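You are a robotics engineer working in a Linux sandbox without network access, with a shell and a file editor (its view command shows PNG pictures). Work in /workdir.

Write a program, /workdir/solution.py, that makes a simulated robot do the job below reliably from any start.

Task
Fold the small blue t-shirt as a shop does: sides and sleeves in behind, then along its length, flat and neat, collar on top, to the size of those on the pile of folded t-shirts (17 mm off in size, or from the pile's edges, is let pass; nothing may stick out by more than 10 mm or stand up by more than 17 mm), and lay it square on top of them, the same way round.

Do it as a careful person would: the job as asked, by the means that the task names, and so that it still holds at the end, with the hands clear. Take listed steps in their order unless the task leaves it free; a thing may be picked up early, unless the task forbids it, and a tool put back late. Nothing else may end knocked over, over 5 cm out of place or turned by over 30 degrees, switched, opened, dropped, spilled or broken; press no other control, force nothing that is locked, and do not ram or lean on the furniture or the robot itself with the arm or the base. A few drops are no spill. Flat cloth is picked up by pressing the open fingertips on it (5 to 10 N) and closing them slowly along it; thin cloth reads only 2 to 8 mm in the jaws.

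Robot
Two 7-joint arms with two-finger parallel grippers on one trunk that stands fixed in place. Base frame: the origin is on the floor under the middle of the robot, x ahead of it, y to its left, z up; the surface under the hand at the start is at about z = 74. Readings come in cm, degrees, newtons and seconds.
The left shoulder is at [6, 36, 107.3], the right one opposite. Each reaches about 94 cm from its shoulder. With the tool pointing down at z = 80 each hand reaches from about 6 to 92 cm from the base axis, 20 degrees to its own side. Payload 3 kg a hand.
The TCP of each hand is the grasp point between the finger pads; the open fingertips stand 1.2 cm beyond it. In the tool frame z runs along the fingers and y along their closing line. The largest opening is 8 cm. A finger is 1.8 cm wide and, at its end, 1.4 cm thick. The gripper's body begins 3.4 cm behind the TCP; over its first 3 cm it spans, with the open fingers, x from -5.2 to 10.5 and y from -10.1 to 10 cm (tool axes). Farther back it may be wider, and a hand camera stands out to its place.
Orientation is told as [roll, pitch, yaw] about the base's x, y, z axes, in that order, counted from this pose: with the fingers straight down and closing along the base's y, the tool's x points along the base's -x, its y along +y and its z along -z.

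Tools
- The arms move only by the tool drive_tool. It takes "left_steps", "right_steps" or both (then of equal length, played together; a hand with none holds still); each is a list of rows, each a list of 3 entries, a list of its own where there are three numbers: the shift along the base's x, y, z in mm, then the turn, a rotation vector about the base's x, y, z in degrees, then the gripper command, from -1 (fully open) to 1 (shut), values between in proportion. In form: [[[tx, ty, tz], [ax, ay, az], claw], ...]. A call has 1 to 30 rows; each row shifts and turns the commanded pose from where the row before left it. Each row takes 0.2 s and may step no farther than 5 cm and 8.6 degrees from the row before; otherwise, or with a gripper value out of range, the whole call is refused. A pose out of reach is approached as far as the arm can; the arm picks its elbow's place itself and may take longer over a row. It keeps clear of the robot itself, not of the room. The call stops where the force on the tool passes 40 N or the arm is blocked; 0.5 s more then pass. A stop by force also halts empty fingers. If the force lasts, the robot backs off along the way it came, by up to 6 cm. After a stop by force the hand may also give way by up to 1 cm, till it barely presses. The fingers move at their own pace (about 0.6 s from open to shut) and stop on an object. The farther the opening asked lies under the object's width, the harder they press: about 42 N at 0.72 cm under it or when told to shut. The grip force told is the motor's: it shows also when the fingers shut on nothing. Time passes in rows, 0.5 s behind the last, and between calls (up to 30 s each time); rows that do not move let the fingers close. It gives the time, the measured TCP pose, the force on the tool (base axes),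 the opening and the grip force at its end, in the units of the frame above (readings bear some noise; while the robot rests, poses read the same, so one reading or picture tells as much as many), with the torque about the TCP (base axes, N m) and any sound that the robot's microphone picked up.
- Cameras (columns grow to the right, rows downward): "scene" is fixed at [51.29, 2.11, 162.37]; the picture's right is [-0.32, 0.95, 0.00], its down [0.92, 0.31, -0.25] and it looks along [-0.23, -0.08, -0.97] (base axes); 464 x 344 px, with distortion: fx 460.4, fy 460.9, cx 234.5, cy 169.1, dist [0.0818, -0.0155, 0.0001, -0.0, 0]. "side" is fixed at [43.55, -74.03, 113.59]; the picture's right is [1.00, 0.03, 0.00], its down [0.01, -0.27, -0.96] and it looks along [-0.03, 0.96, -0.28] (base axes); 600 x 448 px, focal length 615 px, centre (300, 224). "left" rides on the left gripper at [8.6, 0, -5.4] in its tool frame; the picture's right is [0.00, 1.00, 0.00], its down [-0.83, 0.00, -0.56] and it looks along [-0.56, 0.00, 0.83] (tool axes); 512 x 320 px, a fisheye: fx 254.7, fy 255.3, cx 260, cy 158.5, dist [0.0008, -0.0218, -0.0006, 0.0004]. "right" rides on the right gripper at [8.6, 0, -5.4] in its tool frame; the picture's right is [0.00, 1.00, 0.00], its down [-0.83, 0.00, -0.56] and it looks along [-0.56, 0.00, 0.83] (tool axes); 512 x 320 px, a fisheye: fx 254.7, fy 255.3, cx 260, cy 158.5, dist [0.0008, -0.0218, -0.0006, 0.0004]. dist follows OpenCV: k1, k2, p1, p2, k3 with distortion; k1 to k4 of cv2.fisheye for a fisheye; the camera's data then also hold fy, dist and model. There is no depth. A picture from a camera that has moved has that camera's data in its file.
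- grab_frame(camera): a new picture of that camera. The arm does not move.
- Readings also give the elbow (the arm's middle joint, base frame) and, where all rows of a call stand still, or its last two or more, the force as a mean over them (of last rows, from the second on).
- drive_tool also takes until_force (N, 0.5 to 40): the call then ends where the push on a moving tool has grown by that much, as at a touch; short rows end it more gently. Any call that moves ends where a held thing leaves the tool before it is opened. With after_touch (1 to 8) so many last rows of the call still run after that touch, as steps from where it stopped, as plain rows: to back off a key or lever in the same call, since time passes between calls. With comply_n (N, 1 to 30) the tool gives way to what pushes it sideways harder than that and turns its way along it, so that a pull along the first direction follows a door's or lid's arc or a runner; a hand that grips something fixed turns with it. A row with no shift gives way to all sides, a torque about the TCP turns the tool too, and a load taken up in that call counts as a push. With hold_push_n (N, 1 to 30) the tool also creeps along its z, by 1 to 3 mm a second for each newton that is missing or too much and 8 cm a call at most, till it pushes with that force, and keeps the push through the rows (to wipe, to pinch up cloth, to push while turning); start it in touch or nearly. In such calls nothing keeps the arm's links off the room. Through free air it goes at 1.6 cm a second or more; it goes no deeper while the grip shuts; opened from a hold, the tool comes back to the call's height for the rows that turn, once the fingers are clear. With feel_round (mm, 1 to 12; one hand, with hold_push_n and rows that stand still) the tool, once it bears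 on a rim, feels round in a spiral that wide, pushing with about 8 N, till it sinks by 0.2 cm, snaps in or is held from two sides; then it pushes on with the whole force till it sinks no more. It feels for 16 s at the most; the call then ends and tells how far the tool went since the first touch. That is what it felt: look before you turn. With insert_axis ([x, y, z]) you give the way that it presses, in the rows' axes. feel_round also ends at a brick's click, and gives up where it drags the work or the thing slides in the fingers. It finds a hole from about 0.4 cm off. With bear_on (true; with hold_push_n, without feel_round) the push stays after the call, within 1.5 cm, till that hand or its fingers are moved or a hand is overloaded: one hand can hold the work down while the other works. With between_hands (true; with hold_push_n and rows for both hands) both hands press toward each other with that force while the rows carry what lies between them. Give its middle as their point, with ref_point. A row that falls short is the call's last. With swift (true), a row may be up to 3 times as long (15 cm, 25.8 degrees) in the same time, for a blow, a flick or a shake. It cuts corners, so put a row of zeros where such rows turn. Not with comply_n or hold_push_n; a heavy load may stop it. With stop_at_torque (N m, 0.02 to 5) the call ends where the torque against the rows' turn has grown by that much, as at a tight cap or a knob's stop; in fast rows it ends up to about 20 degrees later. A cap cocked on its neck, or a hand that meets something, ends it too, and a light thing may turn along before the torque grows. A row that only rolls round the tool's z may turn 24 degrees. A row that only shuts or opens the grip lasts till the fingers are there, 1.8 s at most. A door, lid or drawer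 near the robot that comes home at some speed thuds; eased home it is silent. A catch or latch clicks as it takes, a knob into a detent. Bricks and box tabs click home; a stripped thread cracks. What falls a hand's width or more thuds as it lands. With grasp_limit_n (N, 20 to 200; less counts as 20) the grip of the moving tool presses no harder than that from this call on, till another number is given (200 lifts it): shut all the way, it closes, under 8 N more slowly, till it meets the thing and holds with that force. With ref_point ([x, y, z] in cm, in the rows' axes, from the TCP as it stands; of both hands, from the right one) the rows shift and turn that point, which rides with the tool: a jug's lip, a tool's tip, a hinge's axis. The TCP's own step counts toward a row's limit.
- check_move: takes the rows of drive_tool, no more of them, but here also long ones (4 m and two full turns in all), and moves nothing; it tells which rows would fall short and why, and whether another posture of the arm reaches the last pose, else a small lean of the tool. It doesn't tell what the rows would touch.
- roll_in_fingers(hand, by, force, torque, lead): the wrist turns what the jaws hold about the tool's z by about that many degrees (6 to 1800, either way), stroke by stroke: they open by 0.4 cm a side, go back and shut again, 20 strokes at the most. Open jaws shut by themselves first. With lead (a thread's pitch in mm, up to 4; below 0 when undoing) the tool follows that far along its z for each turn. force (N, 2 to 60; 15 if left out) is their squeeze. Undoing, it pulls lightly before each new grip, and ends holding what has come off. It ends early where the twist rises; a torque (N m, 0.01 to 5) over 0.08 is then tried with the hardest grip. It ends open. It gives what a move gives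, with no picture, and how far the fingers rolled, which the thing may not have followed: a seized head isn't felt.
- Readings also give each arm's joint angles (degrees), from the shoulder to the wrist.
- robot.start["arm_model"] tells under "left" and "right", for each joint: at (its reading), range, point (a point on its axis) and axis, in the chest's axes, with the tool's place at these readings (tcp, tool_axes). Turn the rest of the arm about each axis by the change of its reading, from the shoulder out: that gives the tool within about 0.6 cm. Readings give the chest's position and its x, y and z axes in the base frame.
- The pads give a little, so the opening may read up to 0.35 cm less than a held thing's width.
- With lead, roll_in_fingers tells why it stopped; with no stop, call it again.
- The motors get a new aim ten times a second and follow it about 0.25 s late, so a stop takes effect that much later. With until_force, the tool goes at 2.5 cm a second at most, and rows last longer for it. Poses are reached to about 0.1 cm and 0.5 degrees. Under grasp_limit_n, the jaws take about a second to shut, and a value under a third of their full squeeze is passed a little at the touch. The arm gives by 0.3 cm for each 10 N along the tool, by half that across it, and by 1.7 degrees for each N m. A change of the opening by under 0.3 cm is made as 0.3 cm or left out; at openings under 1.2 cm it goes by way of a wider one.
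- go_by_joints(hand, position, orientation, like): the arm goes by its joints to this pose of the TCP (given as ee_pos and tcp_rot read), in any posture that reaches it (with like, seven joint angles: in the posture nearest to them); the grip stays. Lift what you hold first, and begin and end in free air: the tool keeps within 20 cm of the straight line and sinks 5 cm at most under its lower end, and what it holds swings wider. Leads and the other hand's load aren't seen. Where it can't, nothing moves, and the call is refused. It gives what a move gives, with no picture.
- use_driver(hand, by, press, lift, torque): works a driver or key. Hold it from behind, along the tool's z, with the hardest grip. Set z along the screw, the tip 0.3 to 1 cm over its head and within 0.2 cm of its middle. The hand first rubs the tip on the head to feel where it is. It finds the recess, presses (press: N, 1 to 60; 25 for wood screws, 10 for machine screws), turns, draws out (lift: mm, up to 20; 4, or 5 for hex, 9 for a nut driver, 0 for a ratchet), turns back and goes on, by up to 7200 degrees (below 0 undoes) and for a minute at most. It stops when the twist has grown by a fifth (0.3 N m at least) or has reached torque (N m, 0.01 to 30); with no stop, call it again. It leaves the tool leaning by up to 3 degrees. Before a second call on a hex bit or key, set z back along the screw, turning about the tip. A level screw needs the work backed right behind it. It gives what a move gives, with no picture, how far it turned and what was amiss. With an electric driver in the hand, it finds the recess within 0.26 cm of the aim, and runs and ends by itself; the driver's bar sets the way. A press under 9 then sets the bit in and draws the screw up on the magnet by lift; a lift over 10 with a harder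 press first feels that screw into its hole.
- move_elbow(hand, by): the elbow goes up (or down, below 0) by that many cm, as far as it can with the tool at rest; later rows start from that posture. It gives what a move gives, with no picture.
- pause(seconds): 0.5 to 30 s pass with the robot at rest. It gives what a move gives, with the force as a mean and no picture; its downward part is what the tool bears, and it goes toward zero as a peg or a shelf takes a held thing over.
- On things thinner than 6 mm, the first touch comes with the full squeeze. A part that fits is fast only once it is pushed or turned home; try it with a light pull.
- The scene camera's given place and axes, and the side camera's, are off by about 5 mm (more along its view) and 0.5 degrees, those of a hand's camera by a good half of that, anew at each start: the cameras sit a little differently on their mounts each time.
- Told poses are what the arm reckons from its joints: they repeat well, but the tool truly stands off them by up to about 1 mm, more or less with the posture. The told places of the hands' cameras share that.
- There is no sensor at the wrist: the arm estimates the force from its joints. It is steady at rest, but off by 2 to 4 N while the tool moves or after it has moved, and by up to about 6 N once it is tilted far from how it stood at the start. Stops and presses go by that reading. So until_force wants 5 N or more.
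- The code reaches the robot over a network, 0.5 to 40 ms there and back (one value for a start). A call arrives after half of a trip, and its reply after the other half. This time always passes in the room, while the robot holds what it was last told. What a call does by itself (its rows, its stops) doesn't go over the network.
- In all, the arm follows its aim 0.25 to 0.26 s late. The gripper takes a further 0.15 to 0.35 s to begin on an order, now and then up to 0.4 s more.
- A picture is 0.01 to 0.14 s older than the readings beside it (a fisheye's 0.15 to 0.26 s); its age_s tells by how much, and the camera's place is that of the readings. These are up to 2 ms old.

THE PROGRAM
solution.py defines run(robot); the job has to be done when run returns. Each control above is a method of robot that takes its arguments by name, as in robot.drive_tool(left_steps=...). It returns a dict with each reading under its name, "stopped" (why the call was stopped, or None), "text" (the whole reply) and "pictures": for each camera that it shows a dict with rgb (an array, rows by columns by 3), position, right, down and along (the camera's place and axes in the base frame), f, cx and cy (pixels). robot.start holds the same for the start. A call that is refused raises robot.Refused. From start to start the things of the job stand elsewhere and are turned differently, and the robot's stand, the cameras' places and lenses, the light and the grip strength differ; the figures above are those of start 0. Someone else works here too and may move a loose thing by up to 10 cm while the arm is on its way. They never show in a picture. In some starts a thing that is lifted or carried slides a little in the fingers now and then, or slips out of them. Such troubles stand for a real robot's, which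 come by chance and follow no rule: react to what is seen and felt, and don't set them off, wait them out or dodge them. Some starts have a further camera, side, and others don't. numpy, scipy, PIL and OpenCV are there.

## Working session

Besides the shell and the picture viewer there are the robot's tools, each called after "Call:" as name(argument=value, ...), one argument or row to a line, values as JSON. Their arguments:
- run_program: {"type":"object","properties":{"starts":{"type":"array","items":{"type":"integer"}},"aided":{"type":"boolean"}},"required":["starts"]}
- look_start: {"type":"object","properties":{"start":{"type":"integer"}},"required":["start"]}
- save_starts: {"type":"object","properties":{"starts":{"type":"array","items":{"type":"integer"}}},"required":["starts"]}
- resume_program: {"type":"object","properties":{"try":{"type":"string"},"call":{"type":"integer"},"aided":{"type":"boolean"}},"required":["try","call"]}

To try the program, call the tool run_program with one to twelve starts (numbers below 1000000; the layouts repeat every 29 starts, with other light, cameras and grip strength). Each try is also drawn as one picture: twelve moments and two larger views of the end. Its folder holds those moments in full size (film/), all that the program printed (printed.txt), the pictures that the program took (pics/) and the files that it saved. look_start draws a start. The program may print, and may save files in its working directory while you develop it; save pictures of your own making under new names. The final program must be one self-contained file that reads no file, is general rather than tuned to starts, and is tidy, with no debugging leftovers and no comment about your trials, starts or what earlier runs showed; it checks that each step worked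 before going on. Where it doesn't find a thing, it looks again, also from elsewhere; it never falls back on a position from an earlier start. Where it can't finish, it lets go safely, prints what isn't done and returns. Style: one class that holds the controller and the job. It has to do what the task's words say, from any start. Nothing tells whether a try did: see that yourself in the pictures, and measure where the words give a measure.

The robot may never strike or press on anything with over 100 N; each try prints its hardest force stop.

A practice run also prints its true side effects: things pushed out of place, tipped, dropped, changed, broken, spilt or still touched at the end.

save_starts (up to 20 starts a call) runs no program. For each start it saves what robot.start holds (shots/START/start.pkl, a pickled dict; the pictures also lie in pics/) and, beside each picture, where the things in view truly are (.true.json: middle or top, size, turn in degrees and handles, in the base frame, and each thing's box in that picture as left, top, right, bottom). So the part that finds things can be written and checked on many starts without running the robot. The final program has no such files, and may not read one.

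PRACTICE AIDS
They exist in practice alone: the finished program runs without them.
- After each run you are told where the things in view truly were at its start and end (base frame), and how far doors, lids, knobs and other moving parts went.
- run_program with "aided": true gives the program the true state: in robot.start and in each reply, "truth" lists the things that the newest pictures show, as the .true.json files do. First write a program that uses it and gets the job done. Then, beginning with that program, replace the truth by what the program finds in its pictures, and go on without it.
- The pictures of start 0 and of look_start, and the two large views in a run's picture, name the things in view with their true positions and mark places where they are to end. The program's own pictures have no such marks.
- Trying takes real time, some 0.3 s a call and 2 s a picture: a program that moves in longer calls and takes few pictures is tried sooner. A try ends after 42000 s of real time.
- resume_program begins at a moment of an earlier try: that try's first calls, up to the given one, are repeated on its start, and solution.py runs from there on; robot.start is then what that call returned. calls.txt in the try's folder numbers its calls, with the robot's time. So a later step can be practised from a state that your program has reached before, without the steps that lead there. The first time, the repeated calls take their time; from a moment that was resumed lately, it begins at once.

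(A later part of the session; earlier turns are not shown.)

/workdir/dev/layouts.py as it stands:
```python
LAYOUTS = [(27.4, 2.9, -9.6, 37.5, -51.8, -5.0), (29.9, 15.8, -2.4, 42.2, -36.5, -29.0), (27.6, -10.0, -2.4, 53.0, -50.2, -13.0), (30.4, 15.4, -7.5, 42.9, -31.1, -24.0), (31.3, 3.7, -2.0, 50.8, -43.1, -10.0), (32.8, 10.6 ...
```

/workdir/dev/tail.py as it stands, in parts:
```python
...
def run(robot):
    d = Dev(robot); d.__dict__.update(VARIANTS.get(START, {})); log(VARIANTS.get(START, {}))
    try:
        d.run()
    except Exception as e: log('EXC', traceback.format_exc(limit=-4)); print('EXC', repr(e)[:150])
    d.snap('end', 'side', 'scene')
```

Call:
run_program(
  starts=[291,293,294,295,296,298,299,300,301,304,305,307],
  aided=true,
)

```text
start 291: the program ran to its end; ended at 186 s after 102 calls; force stops 0; side effects: none; picture: runs/035_start291/film.png
truly, at the start (base frame, cm): small blue t-shirt middle [53.0, 14.8, 74.2], its own corners (two of the hem, then the upper outer ends) [[29.2, -0.9, 74.2], [30.6, 32.4, 74.2], [65.6, 39.5, 74.3], [63.4, -11.0, 74.3]], the middle of its top edge [73.3, 13.9, 74.2], 100% lying open; folded red t-shirt middle [42.2, -36.5, 77.1], turned -119.0 degrees; folded yellow t-shirt middle [42.0, -35.7, 75.0], turned -121.0 degrees
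truly, at the end (base frame, cm): small blue t-shirt middle [40.7, -36.3, 79.3], its own corners (two of the hem, then the upper outer ends) [[49.3, -38.8, 79.6], [46.9, -42.3, 79.1], [46.1, -34.5, 79.4], [40.8, -42.4, 79.5]], the middle of its top edge [50.4, -42.1, 78.5], 28% lying open; folded red t-shirt middle [42.2, -36.5, 77.1], turned -119.0 degrees; folded yellow t-shirt middle [42.0, -35.7, 75.0], turned -121.0 degrees
The shirt lies on the pile, folded to 22.4 by 19.2 cm; the pile measures 23.2 by 19.2 cm.

start 293: the program ran to its end; ended at 167 s after 98 calls; force stops 0; side effects: none; picture: runs/035_start293/film.png
truly, at the start (base frame, cm): small blue t-shirt middle [53.3, 12.4, 74.2], its own corners (two of the hem, then the upper outer ends) [[28.2, -1.1, 74.2], [32.5, 31.9, 74.2], [68.0, 35.9, 74.3], [61.2, -14.1, 74.2]], the middle of its top edge [73.4, 9.7, 74.2], 100% lying open; folded red t-shirt middle [42.9, -31.1, 77.1], turned -114.0 degrees; folded yellow t-shirt middle [42.7, -30.2, 75.0], turned -117.0 degrees
truly, at the end (base frame, cm): small blue t-shirt middle [41.6, -30.6, 79.3], its own corners (two of the hem, then the upper outer ends) [[50.6, -32.3, 79.6], [47.8, -37.3, 79.0], [47.1, -27.5, 79.2], [42.1, -36.6, 79.6]], the middle of its top edge [51.6, -34.8, 78.4], 28% lying open; folded red t-shirt middle [42.9, -31.1, 77.1], turned -114.0 degrees; folded yellow t-shirt middle [42.7, -30.2, 75.0], turned -117.0 degrees
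The shirt lies on the pile, folded to 21.9 by 18.7 cm; the pile measures 22.8 by 18.9 cm.

start 294: the program ran to its end; ended at 165 s after 96 calls; force stops 0; side effects: none; picture: runs/035_start294/film.png
truly, at the start (base frame, cm): small blue t-shirt middle [54.4, 3.0, 74.2], its own corners (two of the hem, then the upper outer ends) [[30.7, -12.9, 74.2], [31.9, 20.4, 74.2], [66.8, 27.8, 74.3], [65.0, -22.6, 74.3]], the middle of its top edge [74.7, 2.3, 74.2], 100% lying open; folded red t-shirt middle [50.8, -43.1, 77.1], turned -100.0 degrees; folded yellow t-shirt middle [50.6, -43.2, 75.0], turned -103.0 degrees
truly, at the end (base frame, cm): small blue t-shirt middle [50.3, -43.0, 79.3], its own corners (two of the hem, then the upper outer ends) [[58.7, -42.2, 79.2], [57.8, -47.7, 79.0], [54.6, -38.8, 79.2], [53.6, -48.3, 79.6]], the middle of its top edge [61.7, -45.6, 78.3], 29% lying open; folded red t-shirt middle [50.8, -43.1, 77.1], turned -100.0 degrees; folded yellow t-shirt middle [50.6, -43.2, 75.0], turned -103.0 degrees
The shirt lies on the pile, folded to 22.7 by 19.1 cm; the pile measures 23.2 by 19.3 cm.

start 295: the program ran to its end; ended at 166 s after 99 calls; force stops 0; side effects: none; picture: runs/035_start295/film.png
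truly, at the start (base frame, cm): small blue t-shirt middle [55.9, 11.6, 74.2], its own corners (two of the hem, then the upper outer ends) [[33.5, -6.1, 74.2], [32.0, 27.2, 74.2], [66.3, 37.3, 74.3], [68.5, -13.1, 74.3]], the middle of its top edge [76.2, 12.5, 74.2], 100% lying open; folded red t-shirt middle [51.0, -31.2, 77.1], turned -72.0 degrees; folded yellow t-shirt middle [50.8, -30.6, 75.0], turned -74.0 degrees
truly, at the end (base frame, cm): small blue t-shirt middle [50.0, -31.4, 79.3], its own corners (two of the hem, then the upper outer ends) [[57.4, -25.7, 79.1], [58.6, -31.5, 79.0], [51.9, -25.5, 79.1], [54.6, -35.4, 79.5]], the middle of its top edge [60.2, -26.6, 78.3], 28% lying open; folded red t-shirt middle [51.0, -31.2, 77.1], turned -72.0 degrees; folded yellow t-shirt middle [50.8, -30.6, 75.0], turned -74.0 degrees
The shirt lies on the pile, folded to 22.4 by 18.7 cm; the pile measures 22.9 by 19.0 cm.

start 296: the program ran to its end; ended at 167 s after 101 calls; force stops 0; side effects: none; picture: runs/035_start296/film.png
truly, at the start (base frame, cm): small blue t-shirt middle [52.9, 6.8, 74.2], its own corners (two of the hem, then the upper outer ends) [[26.4, -3.6, 74.2], [34.5, 28.7, 74.2], [70.2, 28.5, 74.3], [57.8, -20.4, 74.3]], the middle of its top edge [72.6, 1.9, 74.2], 100% lying open; folded red t-shirt middle [53.9, -33.3, 77.1], turned -62.0 degrees; folded yellow t-shirt middle [53.6, -33.5, 75.0], turned -65.0 degrees
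truly, at the end (base frame, cm): small blue t-shirt middle [53.6, -33.7, 79.3], its own corners (two of the hem, then the upper outer ends) [[60.0, -28.0, 79.1], [62.4, -31.7, 79.1], [54.9, -26.7, 79.2], [59.0, -36.7, 79.5]], the middle of its top edge [64.0, -29.2, 78.3], 28% lying open; folded red t-shirt middle [53.9, -33.3, 77.1], turned -62.0 degrees; folded yellow t-shirt middle [53.6, -33.5, 75.0], turned -65.0 degrees
The shirt lies on the pile, folded to 22.1 by 18.2 cm; the pile measures 22.9 by 18.9 cm.

start 298: the program ran to its end; ended at 202 s after 123 calls; force stops 0; side effects: none; picture: runs/035_start298/film.png
truly, at the start (base frame, cm): small blue t-shirt middle [57.5, -2.0, 74.2], its own corners (two of the hem, then the upper outer ends) [[33.9, -18.0, 74.2], [34.9, 15.3, 74.2], [69.7, 22.8, 74.3], [68.2, -27.6, 74.3]], the middle of its top edge [77.8, -2.6, 74.2], 100% lying open; folded red t-shirt middle [54.1, -39.0, 77.1], turned -64.0 degrees; folded yellow t-shirt middle [53.8, -39.0, 75.0], turned -67.0 degrees
truly, at the end (base frame, cm): small blue t-shirt middle [53.4, -40.1, 79.3], its own corners (two of the hem, then the upper outer ends) [[60.8, -34.8, 79.6], [62.2, -38.9, 79.1], [55.6, -34.2, 79.2], [58.4, -44.2, 79.5]], the middle of its top edge [63.8, -36.4, 79.0], 27% lying open; folded red t-shirt middle [54.1, -39.0, 77.1], turned -64.0 degrees; folded yellow t-shirt middle [53.8, -39.0, 75.0], turned -67.0 degrees
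Not done: laying it square on the pile (it went wrong each time).

start 299: the program ran to its end; ended at 160 s after 96 calls; force stops 0; side effects: none; picture: runs/035_start299/film.png
truly, at the start (base frame, cm): small blue t-shirt middle [48.6, -5.7, 74.2], its own corners (two of the hem, then the upper outer ends) [[27.7, -25.1, 74.2], [23.6, 7.9, 74.2], [56.9, 20.7, 74.3], [63.1, -29.4, 74.3]], the middle of its top edge [68.7, -3.2, 74.2], 100% lying open; folded red t-shirt middle [44.1, -41.2, 77.1], turned -95.0 degrees; folded yellow t-shirt middle [43.9, -41.3, 75.0], turned -97.0 degrees
truly, at the end (base frame, cm): small blue t-shirt middle [42.9, -41.2, 79.4], its own corners (two of the hem, then the upper outer ends) [[51.9, -40.1, 79.6], [50.8, -43.7, 79.6], [47.6, -36.8, 79.2], [45.8, -47.4, 79.5]], the middle of its top edge [53.9, -42.0, 78.3], 27% lying open; folded red t-shirt middle [44.1, -41.2, 77.1], turned -95.0 degrees; folded yellow t-shirt middle [44.0, -41.3, 75.0], turned -97.0 degrees
The shirt lies on the pile, folded to 22.2 by 18.0 cm; the pile measures 22.7 by 18.8 cm.

start 300: the program ran to its end; ended at 159 s after 96 calls; force stops 0; side effects: none; picture: runs/035_start300/film.png
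truly, at the start (base frame, cm): small blue t-shirt middle [52.2, 9.3, 74.2], its own corners (two of the hem, then the upper outer ends) [[29.6, -8.1, 74.2], [28.6, 25.2, 74.2], [62.9, 34.9, 74.3], [64.5, -15.6, 74.3]], the middle of its top edge [72.5, 9.9, 74.2], 100% lying open; folded red t-shirt middle [40.0, -41.6, 77.1], turned -91.0 degrees; folded yellow t-shirt middle [39.8, -41.5, 75.0], turned -94.0 degrees
truly, at the end (base frame, cm): small blue t-shirt middle [38.7, -41.4, 79.3], its own corners (two of the hem, then the upper outer ends) [[47.7, -40.1, 79.2], [47.3, -44.0, 79.1], [43.6, -36.3, 79.2], [41.9, -46.8, 79.6]], the middle of its top edge [49.9, -41.1, 78.3], 27% lying open; folded red t-shirt middle [40.0, -41.6, 77.1], turned -91.0 degrees; folded yellow t-shirt middle [39.8, -41.5, 75.0], turned -94.0 degrees
The shirt lies on the pile, folded to 22.1 by 18.1 cm; the pile measures 22.6 by 18.7 cm.

start 301: the program ran to its end; ended at 164 s after 96 calls; force stops 0; side effects: none; picture: runs/035_start301/film.png
truly, at the start (base frame, cm): small blue t-shirt middle [52.1, 11.2, 74.2], its own corners (two of the hem, then the upper outer ends) [[25.2, 1.6, 74.2], [34.4, 33.6, 74.2], [70.1, 32.3, 74.3], [56.2, -16.2, 74.3]], the middle of its top edge [71.6, 5.6, 74.2], 100% lying open; folded red t-shirt middle [49.8, -40.1, 77.1], turned -111.0 degrees; folded yellow t-shirt middle [49.6, -39.4, 75.0], turned -114.0 degrees
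truly, at the end (base frame, cm): small blue t-shirt middle [49.0, -40.2, 79.3], its own corners (two of the hem, then the upper outer ends) [[57.1, -41.8, 79.3], [55.1, -46.6, 79.0], [54.5, -37.7, 79.3], [50.3, -45.4, 79.4]], the middle of its top edge [59.7, -44.3, 78.3], 29% lying open; folded red t-shirt middle [49.8, -40.1, 77.1], turned -111.0 degrees; folded yellow t-shirt middle [49.6, -39.4, 75.0], turned -114.0 degrees
The shirt lies on the pile, folded to 22.7 by 19.3 cm; the pile measures 23.1 by 19.2 cm.

start 304: the program ran to its end; ended at 156 s after 97 calls; force stops 0; side effects: none; picture: runs/035_start304/film.png
truly, at the start (base frame, cm): small blue t-shirt middle [55.8, -5.6, 74.2], its own corners (two of the hem, then the upper outer ends) [[32.3, -21.7, 74.2], [33.1, 11.6, 74.2], [67.9, 19.3, 74.3], [66.7, -31.1, 74.3]], the middle of its top edge [76.1, -6.1, 74.2], 100% lying open; folded red t-shirt middle [46.3, -40.3, 77.1], turned -100.0 degrees; folded yellow t-shirt middle [46.1, -40.3, 75.0], turned -103.0 degrees
truly, at the end (base frame, cm): small blue t-shirt middle [45.6, -40.2, 79.3], its own corners (two of the hem, then the upper outer ends) [[55.4, -39.9, 79.6], [54.1, -43.3, 79.2], [50.4, -36.6, 79.5], [47.1, -46.1, 79.7]], the middle of its top edge [56.1, -42.5, 79.0], 27% lying open; folded red t-shirt middle [46.3, -40.3, 77.1], turned -100.0 degrees; folded yellow t-shirt middle [46.1, -40.3, 75.0], turned -103.0 degrees
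The shirt lies on the pile, folded to 21.6 by 18.6 cm; the pile measures 22.6 by 18.8 cm.

start 305: the program ran to its end; ended at 150 s after 98 calls; force stops 0; side effects: none; picture: runs/035_start305/film.png
truly, at the start (base frame, cm): small blue t-shirt middle [56.9, 0.7, 74.2], its own corners (two of the hem, then the upper outer ends) [[35.8, -18.4, 74.2], [32.0, 14.7, 74.2], [65.5, 27.1, 74.3], [71.2, -23.0, 74.3]], the middle of its top edge [77.1, 3.0, 74.2], 100% lying open; folded red t-shirt middle [44.4, -49.2, 77.1], turned -62.0 degrees; folded yellow t-shirt middle [44.0, -49.3, 75.0], turned -65.0 degrees
truly, at the end (base frame, cm): small blue t-shirt middle [43.8, -49.5, 79.4], its own corners (two of the hem, then the upper outer ends) [[51.1, -43.6, 79.3], [52.2, -46.6, 79.6], [44.8, -43.4, 79.2], [48.6, -52.5, 79.7]], the middle of its top edge [53.4, -44.3, 78.3], 27% lying open; folded red t-shirt middle [44.4, -49.2, 77.1], turned -62.0 degrees; folded yellow t-shirt middle [44.0, -49.3, 75.0], turned -65.0 degrees
The shirt lies on the pile, folded to 22.2 by 18.7 cm; the pile measures 22.9 by 19.0 cm.

start 307: the program ran to its end; ended at 163 s after 97 calls; force stops 0; side effects: none; picture: runs/035_start307/film.png
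truly, at the start (base frame, cm): small blue t-shirt middle [49.4, -4.8, 74.2], its own corners (two of the hem, then the upper outer ends) [[26.8, -22.2, 74.2], [25.7, 11.1, 74.2], [60.1, 20.8, 74.3], [61.7, -29.6, 74.3]], the middle of its top edge [69.7, -4.1, 74.2], 100% lying open; folded red t-shirt middle [45.8, -50.6, 77.1], turned -113.0 degrees; folded yellow t-shirt middle [45.6, -49.7, 75.0], turned -116.0 degrees
truly, at the end (base frame, cm): small blue t-shirt middle [45.5, -49.8, 79.3], its own corners (two of the hem, then the upper outer ends) [[54.8, -51.3, 79.6], [52.5, -54.7, 79.2], [50.8, -46.9, 79.4], [46.1, -56.0, 79.8]], the middle of its top edge [55.8, -53.8, 78.5], 28% lying open; folded red t-shirt middle [45.8, -50.6, 77.1], turned -113.0 degrees; folded yellow t-shirt middle [45.6, -49.7, 75.0], turned -116.0 degrees
The shirt lies on the pile, folded to 21.8 by 18.3 cm; the pile measures 22.6 by 18.7 cm.
```

```bash
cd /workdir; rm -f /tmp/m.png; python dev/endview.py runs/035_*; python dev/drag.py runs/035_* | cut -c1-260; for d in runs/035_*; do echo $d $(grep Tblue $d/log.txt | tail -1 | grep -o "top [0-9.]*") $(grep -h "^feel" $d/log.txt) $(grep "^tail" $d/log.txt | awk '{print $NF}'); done
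```

```text
035_start291 pile err [-0.3 -0.2] 1.4 | before [22.4 23.4] bend 16.3 [23.1 19.3] true heads [ 0.8 -1.6 -3.5] grip [-8.0 -6.7] com [-1.0 -0.1] line 43.2
      end grip [-8.3 -7.1] o [ 0.6 22.0] [ 0.5 43.0] com [-1.4 -0.6] line 43.6 heads [-4.2 -4.1 -3.1] seen [-0.6 -0.8] -1.9 [22.4 19.2] q [-11.7  -9.1 -10.6   9.3   8.7 -10.6   9.5   7.9] redmove [0.0 0.0]
035_start293 pile err [-0.2 -0.0] 0.7 | before [22.5 22.7] bend 15.5 [22.2 19.1] true heads [ 2.0 -1.4 -1.0] grip [-7.8 -6.7] com [-0.9  0.1] line 44.7
      end grip [-8.1 -7.1] o [ 0.7 22.0] [ 0.6 20.0] com [-1.4 -0.1] line 46.2 heads [-0.6 -2.7 -0.8] seen [-0.7 -0.2] -0.1 [21.9 18.7] q [-11.4  -9.0 -11.2   9.4   9.0  -9.2   9.1   8.4] redmove [0.0 0.0]
035_start294 pile err [-0.0 -0.0] 0.8 | before [23.0 23.2] bend 15.7 [22.9 19.0] true heads [ 4.3 -0.8  0.5] grip [-8.0 -6.7] com [-1.2  0.1] line 45.0
      end grip [-8.2 -7.1] o [ 0.6 20.0] [ 0.6 20.0] com [-0.5  0.0] line 42.5 heads [ 1.0 -2.0 -1.2] seen [ 0.5 -0.2] -1.0 [22.6 19.1] q [-10.3  -8.9  -9.9   9.6  10.8  -8.6  10.2   8.9] redmove [0.0 0.0]
035_start295 pile err [ 0.1 -0.1] 1.2 | before [22.6 23.0] bend 15.9 [22.6 19.2] true heads [4.4 0.8 0.3] grip [-7.7 -6.7] com [-1.2  0.2] line 47.1
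      end grip [-7.7 -7.0] o [ 0.7 25.0] [ 0.6 23.0] com [-1.0  0.1] line 46.9 heads [3.2 1.1 0.5] seen [ 0.3 -0.0] 2.2 [22.4 18.7] q [-10.6  -9.1 -10.8   9.2  10.1  -7.9   9.4   9.6] redmove [0.0 0.0]
035_start296 pile err [-0.1 -0.2] 1.3 | before [22.6 22.7] bend 16.3 [22.3 18.8] true heads [1.5 0.9 1.2] grip [-7.8 -6.7] com [-1.0  0.2] line 45.6
      end grip [-8.0 -7.1] o [ 0.6 19.0] [ 0.5 18.0] com [-0.5 -0.2] line 42.6 heads [-3.6 -1.6 -1.4] seen [ 0.6 -0.5] -1.3 [22.1 18.2] q [-10.6  -8.4 -10.2   8.8  10.2  -9.7  10.0   8.2] redmove [0.0 0.0]
035_start298 pile err [-0.2 -0.3] 1.0 | before [22.6 22.6] bend 15.4 [22.7 18.9] true heads [ 2.6  1.0 -2.0] grip [-7.8 -6.4] com [-1.1  0.2] line 44.4
      end grip [-8.3 -7.0] o [ 0.7 12.0] [ 0.5 31.0] com [-0.8 -0.3] line 41.9 heads [-3.5  1.2 -2.4] seen [ 0.7 -0.7] -2.8 [22.1 18.8] q [-11.0  -8.3 -10.3   8.4   9.4  -9.6   9.2   8.8] redmove [0.0 0.0]
035_start299 pile err [-0.2 -0.0] 1.4 | before [22.3 23.0] bend 16.2 [22.1 18.0] true heads [-0.3 -0.4  2.5] grip [-7.5 -6.0] com [-0.9  0.0] line 42.6
      end grip [-7.8 -6.4] o [ 0.7 28.0] [ 0.7 27.0] com [-1.2 -0.1] line 43.7 heads [-1.7  0.5  1.0] seen [-0.3 -0.3] 0.1 [22.2 18.1] q [-10.5  -8.9 -10.8   8.4   9.4  -9.5   9.7   8.6] redmove [0.0 0.0]
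035_start300 pile err [-0.6 -0.3] 1.1 | before [22.2 22.5] bend 15.4 [22.1 18.8] true heads [0.9 1.3 1.2] grip [-7.6 -6.6] com [-0.8  0.4] line 45.8
      end grip [-8.4 -7.3] o [ 0.5 36.0] [ 0.4 36.0] com [-1.3  0.2] line 46.5 heads [-2.6 -0.8 -3.4] seen [-1.1 -0.0] 0.1 [22.1 18.1] q [-11.3  -7.9 -10.3   9.1   9.5  -8.8   9.1   8.9] redmove [0.0 0.0]
035_start301 pile err [-0.6 -0.1] 1.1 | before [22.2 23.3] bend 16.3 [22.8 19.2] true heads [ 0.9  0.3 -3.3] grip [-8.1 -6.6] com [-0.4  0.1] line 40.9
      end grip [-8.8 -7.2] o [ 0.6 23.0] [ 0.6 38.0] com [-0.7 -0.4] line 40.0 heads [-2.9 -1.1 -3.1] seen [ 0.0 -0.5] -1.0 [22.7 19.3] q [-10.8  -8.9  -9.9   9.5   9.9  -9.9  10.1   9.1] redmove [0.0 0.0]
035_start304 pile err [-0.5  0.2] 0.4 | before [21.9 22.3] bend 15.4 [22.1 18.4] true heads [-0.2 -0.3  0.1] grip [-7.5 -6.5] com [-0.6 -0.2] line 42.5
      end grip [-8.0 -6.5] o [ 0.6 24.0] [ 0.5 39.0] com [-0.7 -0.0] line 41.9 heads [-5.0  1.9  0.4] seen [-0.2 -0.0] -1.6 [21.6 18.6] q [-10.3  -8.5 -10.4   8.8   8.6 -10.2   9.4   9.5] redmove [0.0 0.0]
035_start305 pile err [-0.3 -0.2] 1.2 | before [22.4 22.8] bend 16.2 [22.1 18.7] true heads [-2.0  0.0 -0.4] grip [-7.8 -6.6] com [-0.7 -0.1] line 42.6
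      end grip [-8.1 -6.9] o [ 0.5 28.0] [ 0.5 27.0] com [-0.7  0.0] line 43.0 heads [-2.1 -0.2  0.4] seen [ 0.2 -0.2] -1.0 [22.2 18.7] q [-10.3  -8.7 -10.4   8.4   9.6  -9.4   9.7   8.3] redmove [0.0 0.0]
035_start307 pile err [-0.1  0.1] 1.3 | before [21.9 22.6] bend 16.0 [21.9 18.4] true heads [-0.4 -2.9 -0.8] grip [-7.8 -6.4] com [-1.0 -0.1] line 43.4
      end grip [-7.9 -6.7] o [ 0.7 21.0] [ 0.7 21.0] com [-0.6  0.6] line 45.1 heads [ 0.0 -1.6  2.0] seen [0.3 0.5] 1.0 [21.8 18.3] q [-10.1  -8.6 -10.8   9.8   9.9  -8.6   9.9   9.2] redmove [0.0 0.0]
runs/035_start291 top 81.3 feel right 77.68 feel left 74.25 1.11 1.36 2.05
runs/035_start293 top 81.3 feel right 77.73 feel left 74.26 2.95 2.32 2.44
runs/035_start294 top 81.2 feel right 77.65 feel left 74.25 1.68 1.66 1.73
runs/035_start295 top 81.2 feel right 77.7 feel left 74.23 2.33 1.91 1.74
runs/035_start296 top 81.3 feel right 77.77 feel left 74.25 1.97 1.94 2.3
runs/035_start298 top 81.8 feel right 77.66 feel left 74.24 1.79 1.77 1.9
runs/035_start299 top 81.6 feel right 77.68 feel left 74.29 2.02 1.98 2.17
runs/035_start300 top 81.6 feel right 77.65 feel left 74.27 2.81 2.26 2.38
runs/035_start301 top 81.4 feel right 77.56 feel left 74.27 1.81 1.67 1.73
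runs/035_start304 top 81.5 feel right 77.65 feel left 74.28 2.37 1.96 2.01
runs/035_start305 top 81.7 feel right 77.6 feel left 74.27 2.52 1.91 2.14
runs/035_start307 top 81.2 feel right 77.65 feel left 74.27 1.42 1.94 2.23
```

View /tmp/m.png

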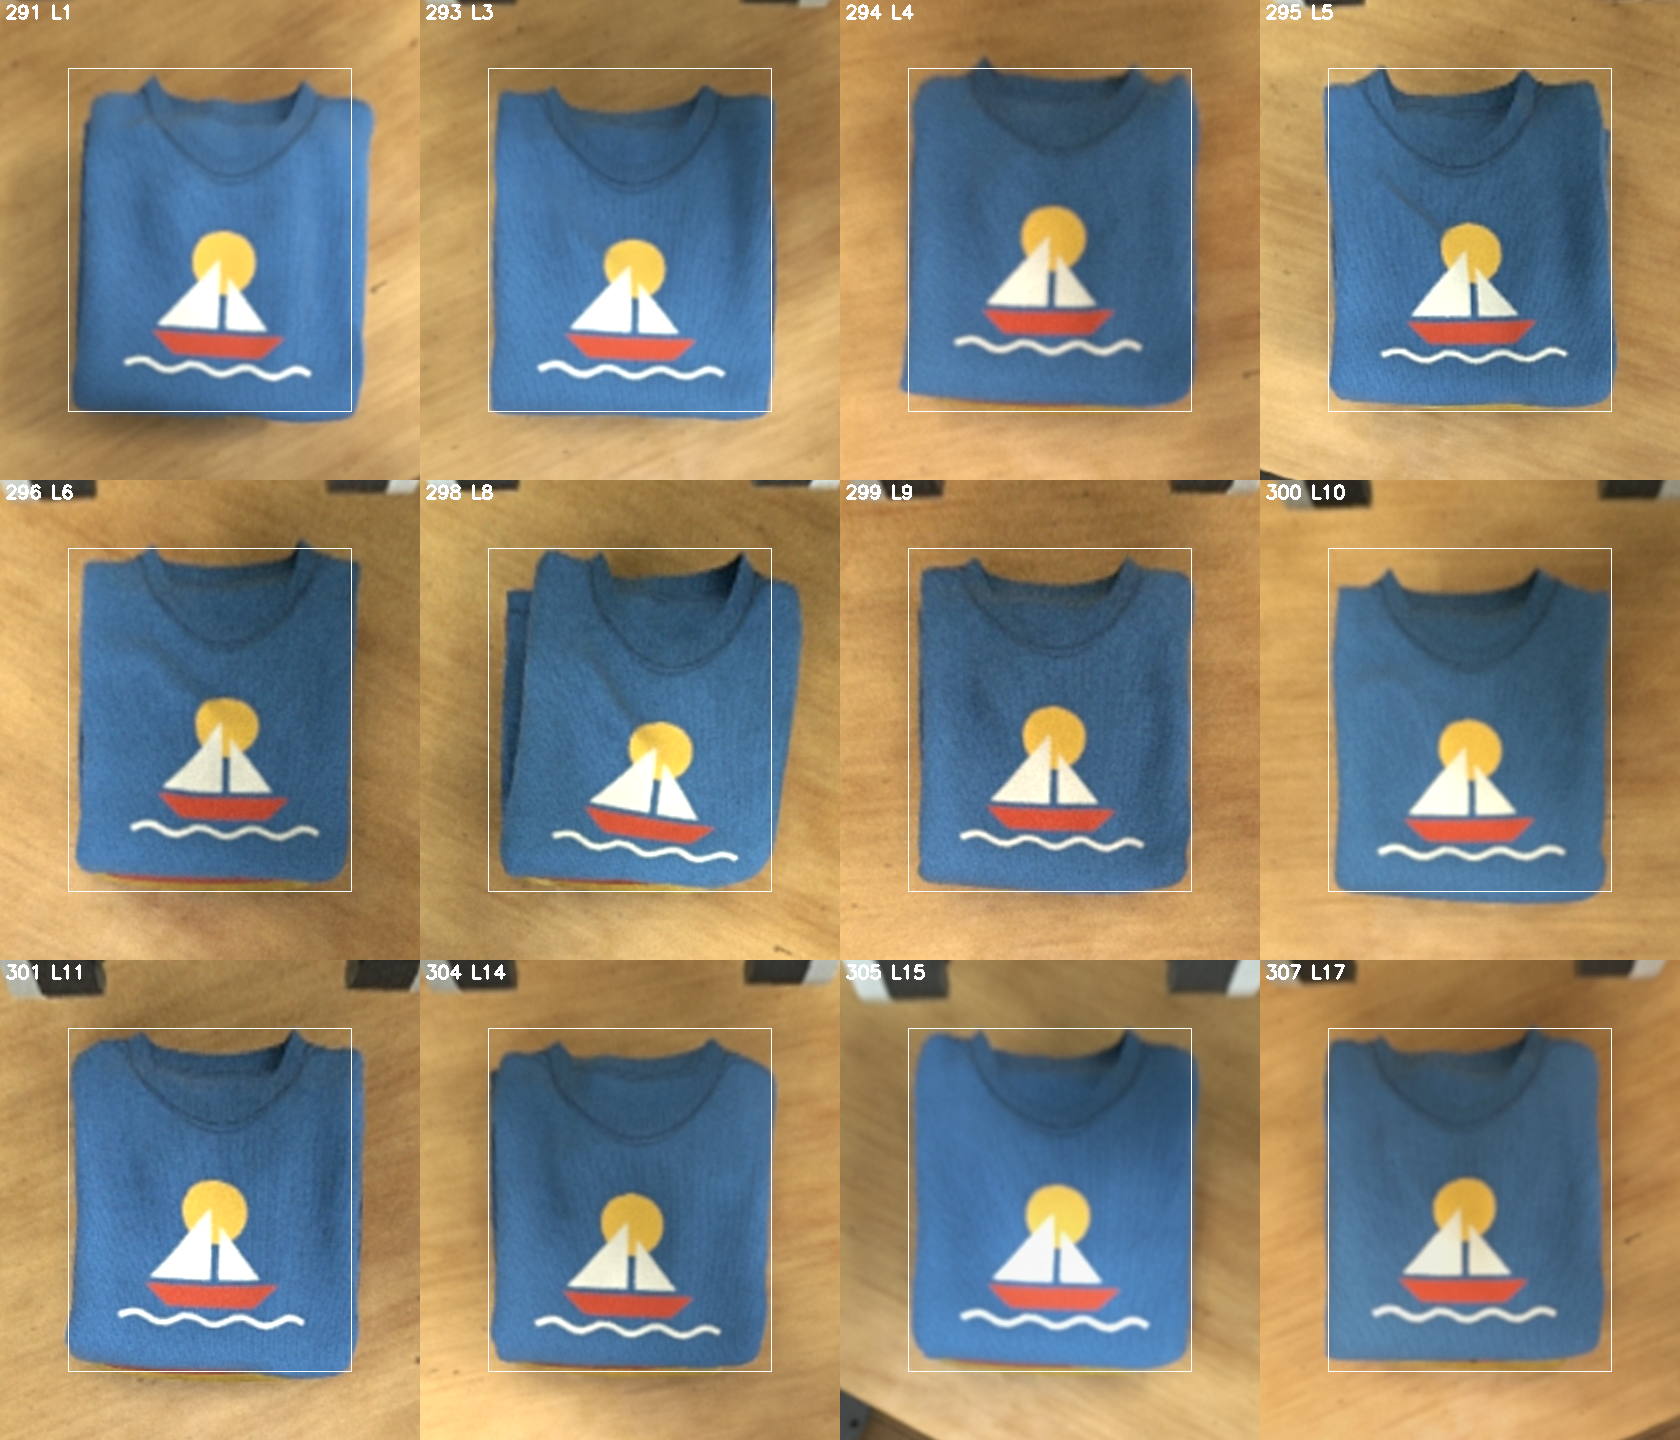

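```bash
cd /workdir; grep -E "^(measure_folded|pinch|corner|lies_on|lay_on|tail)" runs/035_start298/log.txt | tail -28; python dev/skew.py runs/035_* | cut -c1-220; cat dev/skew.py | head -40; rm -f /tmp/m.png; python - <<'EOF'
import subprocess,os,cv2,numpy as np
ims=[]
for k in (-7,-5,-3,-1):
    subprocess.run('python dev/endview.py runs/035_start298',shell=True,env={**os.environ,'K':str(k)}); ims.append(cv2.imread('/tmp/m.png')[:,:420])
cv2.imwrite('/tmp/m.png',np.hstack(ims))
EOF
```

```text
measure_folded blue [ 44.69   0.16 180.49] [22.38 18.94]
measure_folded red [ 54.03 -39.29  26.78] [21.61 17.72]
measure_folded blue [50.34  0.64 41.82] [22.73 18.86]
measure_folded blue [64.48 -8.82 41.43] [22.74 18.92]
measure_folded red [ 54.06 -39.3   27.  ] [21.65 17.75]
corner 48 0.2 0.0
pinch [(0.65, 12.2)]
tail [24.5  -0.25] 1.79
tail [19.5   0.32] 1.77
tail [14.5  -0.84] 1.9
lay_on_pile None
measure_folded blue [ 54.98 -39.32  23.21] [22.13 18.75]
lies_on_pile False
corner 57 0.38 0.24
pinch [(0.63, 14.4)]
lay_on_pile None
measure_folded blue [ 54.81 -39.63  21.59] [22.16 18.96]
lies_on_pile False
corner 52 0.3 -0.06
pinch [(0.55, 23.3)]
lay_on_pile None
measure_folded blue [ 54.75 -39.97  21.38] [22.08 19.21]
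lies_on_pile False
corner 50 0.51 -0.3
pinch [(0.49, 31.5)]
lay_on_pile None
measure_folded blue [ 54.76 -39.93  21.33] [21.97 19.32]
lies_on_pile False
runs/035_start291 strip w[18.3 19.2] neck[43.4 -1. ] hem[ 0.8 -2.6  1.1  1.6] slv[34.1 -4.7 33.8  4.6]
     [23.6x19.3 k+1.9 a3.3 z3.3] [23.0x19.2 k+1.8 a3.3 z3.2] [23.1x19.3 k+1.8 a3.2 z3.2] [22.4x19.2 k+0.3 a2.8 z7.3]
     seen centre [-0.6 -0.8] dhead -1.9 corners [  8.7 -10.6] [9.5 7.9] [-10.6   9.3] [-11.7  -9.1] neck [ 9.9 -0.9]
runs/035_start293 strip w[18.1 18.8] neck[43.5 -0.5] hem[ 1.  -2.6  1.6  2.6] slv[34.6 -4.9 34.4  5.1]
     [22.9x19.1 k+1.8 a2.6 z3.0] [22.2x19.1 k+1.6 a2.5 z3.0] [22.2x19.1 k+1.6 a2.5 z3.0] [21.9x18.7 k+1.0 a2.2 z7.3]
     seen centre [-0.7 -0.2] dhead -0.1 corners [ 9.  -9.2] [9.1 8.4] [-11.2   9.4] [-11.4  -9. ] neck [9.5 0.2]
runs/035_start294 strip w[17.6 18.8] neck[43.4  0.1] hem[ 1.  -2.2  0.7  2.4] slv[33.4 -4.6 34.9  4.4]
     [22.9x18.7 k+0.1 a3.1 z3.5] [22.7x18.9 k+0.2 a3.1 z3.3] [22.9x19.0 k+0.3 a3.2 z3.2] [22.6x19.1 k-0.1 a3.5 z7.2]
     seen centre [ 0.5 -0.2] dhead -1.0 corners [10.8 -8.6] [10.2  8.9] [-9.9  9.6] [-10.3  -8.9] neck [11.2 -0.6]
runs/035_start295 strip w[18.2 17.8] neck[43.4 -0.4] hem[ 0.8 -2.3  1.   2.1] slv[34.5 -4.8 34.2  5. ]
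     [23.1x19.1 k+2.0 a2.9 z3.4] [22.6x19.1 k+1.8 a3.0 z3.3] [22.6x19.2 k+1.9 a2.9 z3.3] [22.4x18.7 k+1.2 a2.8 z7.2]
     seen centre [ 0.3 -0. ] dhead 2.2 corners [-10.6  -9.1] [10.1 -7.9] [9.4 9.6] [-10.8   9.2] neck [10.2  1.5]
runs/035_start296 strip w[17.9 18.5] neck[43.3  0. ] hem[ 1.2 -1.9  0.8  1.7] slv[34.2 -5.1 34.6  5.2]
     [22.5x18.6 k+0.2 a2.5 z3.2] [22.2x18.7 k+0.5 a3.0 z3.2] [22.3x18.8 k+0.5 a3.0 z3.1] [22.1x18.2 k-0.6 a2.8 z7.3]
     seen centre [ 0.6 -0.5] dhead -1.3 corners [-10.6  -8.4] [10.2 -9.7] [10.   8.2] [-10.2   8.8] neck [10.8 -1.1]
runs/035_start298 strip w[17.6 18.1] neck[43.2 -0.2] hem[ 0.7 -2.4  1.   2.4] slv[34.3 -4.3 33.7  5.6]
     [22.4x18.9 k+1.5 a3.3 z3.9] [22.7x18.9 k+1.5 a3.2 z3.8] [22.7x18.9 k+1.4 a3.2 z3.9] [22.1x18.8 k+0.4 a2.9 z7.9] [22.2x19.0 k+0.1 a2.5 z7.8] [22.1x19.2 k-0.2 a2.3 z7.8] [22.0x19.3 k-0.4 a2.3 z7.8]
     seen centre [ 0.2 -1.1] dhead -4.7 corners [-10.3  -8.3] [  8.1 -10.8] [9.  8.7] [-10.4   8.1] neck [ 9.9 -1.9]
runs/035_start299 strip w[17.9 18.8] neck[43.3 -0.5] hem[ 0.8 -2.4  1.4  0.8] slv[34.4 -5.6 34.3  5.5]
     [22.6x18.0 k+1.4 a2.8 z4.0] [22.0x17.9 k+1.2 a2.7 z3.9] [22.1x18.0 k+1.3 a2.7 z3.9] [22.2x18.1 k+0.9 a2.5 z7.6]
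     seen centre [-0.3 -0.3] dhead 0.1 corners [ 9.4 -9.5] [9.7 8.6] [-10.8   8.4] [-10.5  -8.9] neck [9.8 0.1]
runs/035_start300 strip w[17.1 18.8] neck[43.2 -0.5] hem[ 1.1 -1.7  1.1  1.3] slv[34.6 -5.  34.5  5.4]
     [22.3x18.6 k+1.7 a2.6 z3.9] [22.0x18.6 k+1.5 a2.6 z4.0] [22.1x18.8 k+1.5 a2.6 z4.0] [22.1x18.1 k+1.2 a2.4 z7.6]
     seen centre [-1.1 -0. ] dhead 0.1 corners [ 9.5 -8.8] [9.1 8.9] [-10.3   9.1] [-11.3  -7.9] neck [9.9 0.7]
runs/035_start301 strip w[17.9 19.6] neck[43.3 -0.1] hem[ 1.4 -1.5  0.9  3.5] slv[34.2 -3.9 33.9  4.6]
     [23.4x19.3 k+0.8 a3.4 z3.5] [22.6x19.1 k+0.6 a3.4 z3.4] [22.8x19.2 k+0.7 a3.4 z3.3] [22.7x19.3 k+0.2 a3.4 z7.4]
     seen centre [ 0.  -0.5] dhead -1.0 corners [ 9.9 -9.9] [10.1  9.1] [-9.9  9.5] [-10.8  -8.9] neck [10.7 -0.4]
runs/035_start304 strip w[17.4 19. ] neck[43.6 -0.5] hem[ 0.9 -1.9  1.7  1.7] slv[35.1 -4.6 34.3  5.5]
     [22.2x18.4 k+0.9 a2.2 z3.4] [21.9x18.2 k+0.8 a2.0 z3.4] [22.1x18.4 k+0.7 a2.0 z3.4] [21.6x18.6 k-0.5 a1.5 z7.5]
     seen centre [-0.2 -0. ] dhead -1.6 corners [  8.6 -10.2] [9.4 9.5] [-10.4   8.8] [-10.3  -8.5] neck [10.  -0.5]
runs/035_start305 strip w[17.1 18.4] neck[43.3 -0.2] hem[ 0.7 -1.5  0.9  1.6] slv[34.6 -4.8 33.7  5.7]
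     [22.9x18.6 k+0.8 a2.6 z4.0] [22.2x18.7 k+0.7 a2.5 z4.1] [22.1x18.7 k+0.8 a2.4 z4.0] [22.2x18.7 k-0.1 a1.9 z7.7]
     seen centre [ 0.2 -0.2] dhead -1.0 corners [-10.3  -8.7] [ 9.6 -9.4] [9.7 8.3] [-10.4   8.4] neck [10.2  0.1]
runs/035_start307 strip w[17.5 17.8] neck[43.4 -0.6] hem[ 0.9 -2.5  1.6  1.4] slv[35.1 -4.7 34.   5.6]
     [22.5x18.4 k+1.2 a2.7 z3.4] [21.9x18.4 k+1.2 a2.6 z3.4] [21.9x18.4 k+1.1 a2.6 z3.4] [21.8x18.3 k+0.6 a2.3 z7.2]
     seen centre [0.3 0.5] dhead 1.0 corners [ 9.9 -8.6] [9.9 9.2] [-10.8   9.8] [-10.1  -8.6] neck [10.5  1. ]
import sys,re,numpy as np,ast
np.set_printoptions(precision=1,suppress=True,linewidth=200)
def R(a): a=np.radians(a); return np.array([[np.cos(a),-np.sin(a)],[np.sin(a),np.cos(a)]])
def nums(l): return np.array([float(x) for x in re.findall(r'-?\d+\.?\d*',l)])
for d in sys.argv[1:]:
    T=None; off=None; red=None; out=[]; strip=None
    for l in open(d+'/log.txt'):
        if 'Tblue' in l: v=nums(l); T=dict(c=v[:3],own=v[3:15].reshape(4,3),neck=v[15:18],top=v[18],cor=v[19:31].reshape(4,3))
        if 'Tred' in l: red=nums(l)
        if (l.startswith('square_up') or l.startswith('strip [')) and T and np.linalg.norm(T['neck'][:2]-T['own'][0,:2])>35 and np.linalg.norm(nums(l)[:2]-T['own'][:2,:2].mean(0))<4:
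            strip=nums(l); loc=lambda p:(p[...,:2]-strip[:2])@R(strip[2]); off=loc(T['own'][:2]).mean(0)[1]; s0=f"strip w{strip[-2:]} neck{loc(T['neck'])} hem{loc(T['own'][:2]).ravel()} slv{loc(T['own'][2:]).ravel()}"
        if l.startswith('measure_folded blue') or l.startswith('blue ['):
            v=nums(l); k=(T['neck'][:2]-T['own'][:2,:2].mean(0))@R(v[2]); out.append(f"[{v[3]:.1f}x{v[4]:.1f} k{k[1]-off:+.1f} a{k[0]:.1f} z{T['top']-74:.1f}]"); last=v
    if not out: continue
    print(d,s0); print('    ',*out)
    loc=lambda p:(p[...,:2]-red[:2])@R(red[3])
    print('     seen centre',loc(last),'dhead %.1f'%(last[2]-red[3]),'corners',*loc(T['cor']),'neck',loc(T['neck']))
```

View /tmp/m.png

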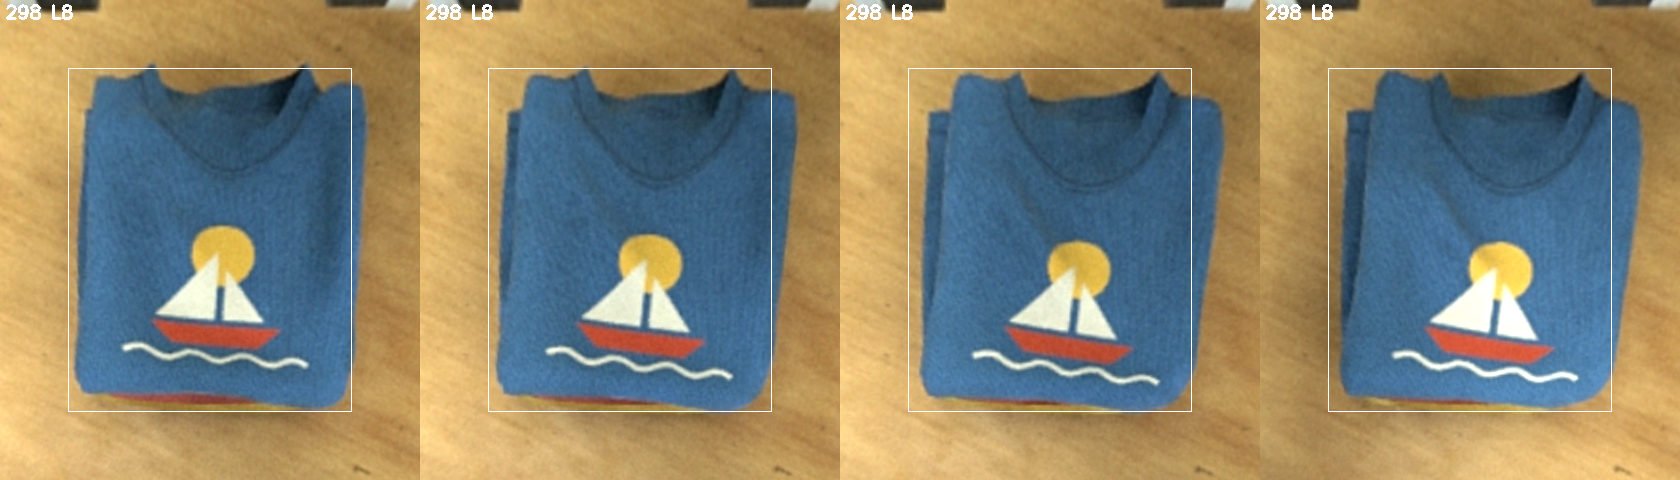

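```bash
cd /workdir; for d in runs/035_*; do echo $d $(grep Tblue $d/log.txt | grep -o "top [0-9.]*" | awk '{printf "%.1f ", $2-74}'); done; cat dev/sleeves.py; python dev/sleeves.py runs/035_* | cut -c1-250
```

```text
runs/035_start291 0.8 0.8 0.8 0.8 0.7 0.7 0.7 0.7 2.3 2.3 2.6 2.5 3.3 3.3 3.2 3.2 3.2 3.2 16.0 16.0 16.0 7.3
runs/035_start293 1.0 1.0 1.0 1.0 1.0 0.9 0.9 0.9 2.1 2.1 2.1 2.1 3.0 3.0 3.0 3.0 3.0 3.0 15.8 15.7 15.8 7.3
runs/035_start294 0.8 0.8 0.8 0.8 0.7 0.7 0.7 2.0 2.0 2.9 2.9 3.5 3.5 3.3 3.2 3.2 3.2 15.8 15.8 15.9 7.2
runs/035_start295 0.8 0.8 0.8 0.8 0.7 0.7 0.7 0.7 2.1 2.1 2.1 2.1 3.4 3.4 3.3 3.3 3.3 3.3 15.8 15.8 15.8 7.2
runs/035_start296 0.8 0.8 0.8 0.8 0.7 0.7 0.7 0.7 2.0 2.0 2.4 2.3 3.2 3.2 3.2 3.1 3.1 3.1 15.5 15.5 15.5 7.3
runs/035_start298 0.8 0.8 0.8 0.8 0.7 0.7 0.7 0.7 2.2 2.2 2.4 2.4 3.9 3.9 3.8 3.9 3.9 3.9 15.6 15.5 15.5 7.9 7.9 7.8 7.8 7.8 7.8 7.8
runs/035_start299 0.8 0.8 0.8 0.8 0.7 0.7 0.7 2.1 2.1 2.3 2.1 4.0 4.0 3.9 3.9 3.9 3.9 15.9 15.9 15.9 7.6
runs/035_start300 0.8 0.8 0.8 0.8 0.7 0.7 0.7 2.1 2.1 2.1 2.1 3.9 3.9 4.0 4.0 4.0 4.0 15.7 15.7 15.7 7.6
runs/035_start301 0.8 0.8 0.8 0.8 0.7 0.7 0.7 2.1 2.1 2.3 2.2 3.5 3.5 3.4 3.3 3.3 3.3 15.4 15.3 15.3 7.4
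runs/035_start304 0.8 0.8 0.8 0.8 0.8 0.7 0.7 0.7 2.1 2.1 2.1 2.1 3.4 3.4 3.4 3.4 3.4 3.4 15.6 15.6 15.6 7.5
runs/035_start305 0.8 0.8 0.8 0.8 0.8 0.8 0.8 0.8 2.1 2.1 2.4 2.4 4.0 4.0 4.1 4.0 4.0 4.0 15.6 15.6 15.6 7.7
runs/035_start307 0.8 0.8 0.8 0.8 0.7 0.7 0.7 2.2 2.2 2.7 2.3 3.4 3.4 3.4 3.4 3.4 3.4 15.6 15.6 15.6 7.2
import sys,re,numpy as np
np.set_printoptions(precision=1,suppress=True,linewidth=220,floatmode='fixed',sign='+')
def R(a): a=np.radians(a); return np.array([[np.cos(a),-np.sin(a)],[np.sin(a),np.cos(a)]])
def nums(l): return np.array([float(x) for x in re.findall(r'-?\d+\.?\d*',l)])
for d in sys.argv[1:]:
    T=None; out=[]; pre=''
    for l in open(d+'/log.txt'):
        if 'Tblue' in l: v=nums(l); T=dict(c=v[:3],own=v[3:15].reshape(4,3),neck=v[15:18],top=v[18])
        if l.startswith('square_up') and T and np.linalg.norm(T['neck'][:2]-T['own'][0,:2])>35 and np.linalg.norm(nums(l)[:2]-T['own'][:2,:2].mean(0))<4:
            s=nums(l); pre='strip '+' '.join(str(np.r_[(p[:2]-s[:2])@R(s[2]),p[2]-74]) for p in T['own'][2:])+' top %.1f'%(T['top']-74)
        if l.startswith('measure_folded blue'):
            v=nums(l); z=74 if T['c'][2]<78 else 78.2
            out.append(' '.join(str(np.r_[(p[:2]-v[:2])@R(v[2]),p[2]-z]) for p in T['own'][2:])+' top %.1f com %.1f'%(T['top']-z,T['c'][2]-z))
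    if out: print(d[5:].ljust(13),pre,'|',out[0],'|',out[-1])
035_start291  strip [+34.1  -4.7  +1.8] [+33.8  +4.6  +1.1] top 2.5 | [+2.5 +4.3 +0.9] [+2.3 -4.9 +1.4] top 3.3 com 1.2 | [+2.9 +4.6 +1.2] [+2.4 -4.9 +1.3] top 3.1 com 1.1
035_start293  strip [+34.6  -4.9  +1.6] [+34.4  +5.1  +0.7] top 2.1 | [+2.7 +5.4 +1.0] [+2.3 -4.8 +1.3] top 3.0 com 1.2 | [+3.1 +5.2 +1.0] [+2.3 -5.1 +1.4] top 3.1 com 1.1
035_start294  strip [+33.4  -4.6  +1.9] [+34.9  +4.4  +1.2] top 2.9 | [+2.2 +5.2 +0.9] [+3.6 -4.2 +1.4] top 3.5 com 1.3 | [+2.4 +5.1 +1.0] [+3.3 -4.4 +1.4] top 3.0 com 1.1
035_start295  strip [+34.5  -4.8  +1.8] [+34.2  +5.0  +1.1] top 2.1 | [+2.6 +5.1 +0.9] [+2.4 -4.9 +1.6] top 3.4 com 1.2 | [+2.6 +5.0 +0.9] [+1.7 -5.2 +1.3] top 3.0 com 1.1
035_start296  strip [+34.2  -5.1  +2.3] [+34.6  +5.2  +1.0] top 2.3 | [+3.4 +5.5 +1.0] [+3.3 -4.9 +1.4] top 3.2 com 1.2 | [+3.2 +5.9 +1.0] [+2.4 -4.9 +1.3] top 3.1 com 1.1
035_start298  strip [+34.3  -4.3  +1.7] [+33.7  +5.6  +0.7] top 2.4 | [+3.4 +4.6 +0.9] [+2.9 -5.4 +1.5] top 3.9 com 1.2 | [+2.9 +5.0 +1.0] [+1.8 -5.3 +1.3] top 3.6 com 1.1
035_start299  strip [+34.4  -5.6  +1.5] [+34.3  +5.5  +0.8] top 2.1 | [+3.4 +5.1 +1.0] [+2.7 -5.6 +1.5] top 4.0 com 1.3 | [+3.5 +5.0 +1.0] [+2.6 -5.7 +1.3] top 3.4 com 1.2
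035_start300  strip [+34.6  -5.0  +1.7] [+34.5  +5.4  +1.0] top 2.1 | [+3.7 +5.2 +1.1] [+2.8 -5.2 +1.5] top 3.9 com 1.3 | [+4.6 +5.4 +1.0] [+3.0 -5.2 +1.4] top 3.4 com 1.1
035_start301  strip [+34.2  -3.9  +1.6] [+33.9  +4.6  +1.1] top 2.2 | [+2.3 +4.4 +1.1] [+2.0 -4.4 +1.3] top 3.5 com 1.2 | [+3.4 +4.5 +1.1] [+2.4 -4.2 +1.2] top 3.2 com 1.1
035_start304  strip [+35.1  -4.6  +1.3] [+34.3  +5.5  +1.1] top 2.1 | [+2.8 +4.9 +1.0] [+1.9 -5.2 +1.5] top 3.4 com 1.3 | [+3.5 +4.5 +1.3] [+2.2 -5.5 +1.5] top 3.3 com 1.1
035_start305  strip [+34.6  -4.8  +1.4] [+33.7  +5.7  +1.1] top 2.4 | [+2.5 +4.6 +0.9] [+1.8 -5.0 +1.6] top 4.0 com 1.3 | [+2.8 +5.2 +1.0] [+2.1 -4.6 +1.5] top 3.5 com 1.2
035_start307  strip [+35.1  -4.7  +1.3] [+34.0  +5.6  +0.5] top 2.3 | [+3.0 +5.1 +1.0] [+2.2 -5.1 +2.3] top 3.4 com 1.3 | [+3.0 +4.8 +1.2] [+2.0 -5.4 +1.6] top 3.0 com 1.1
```

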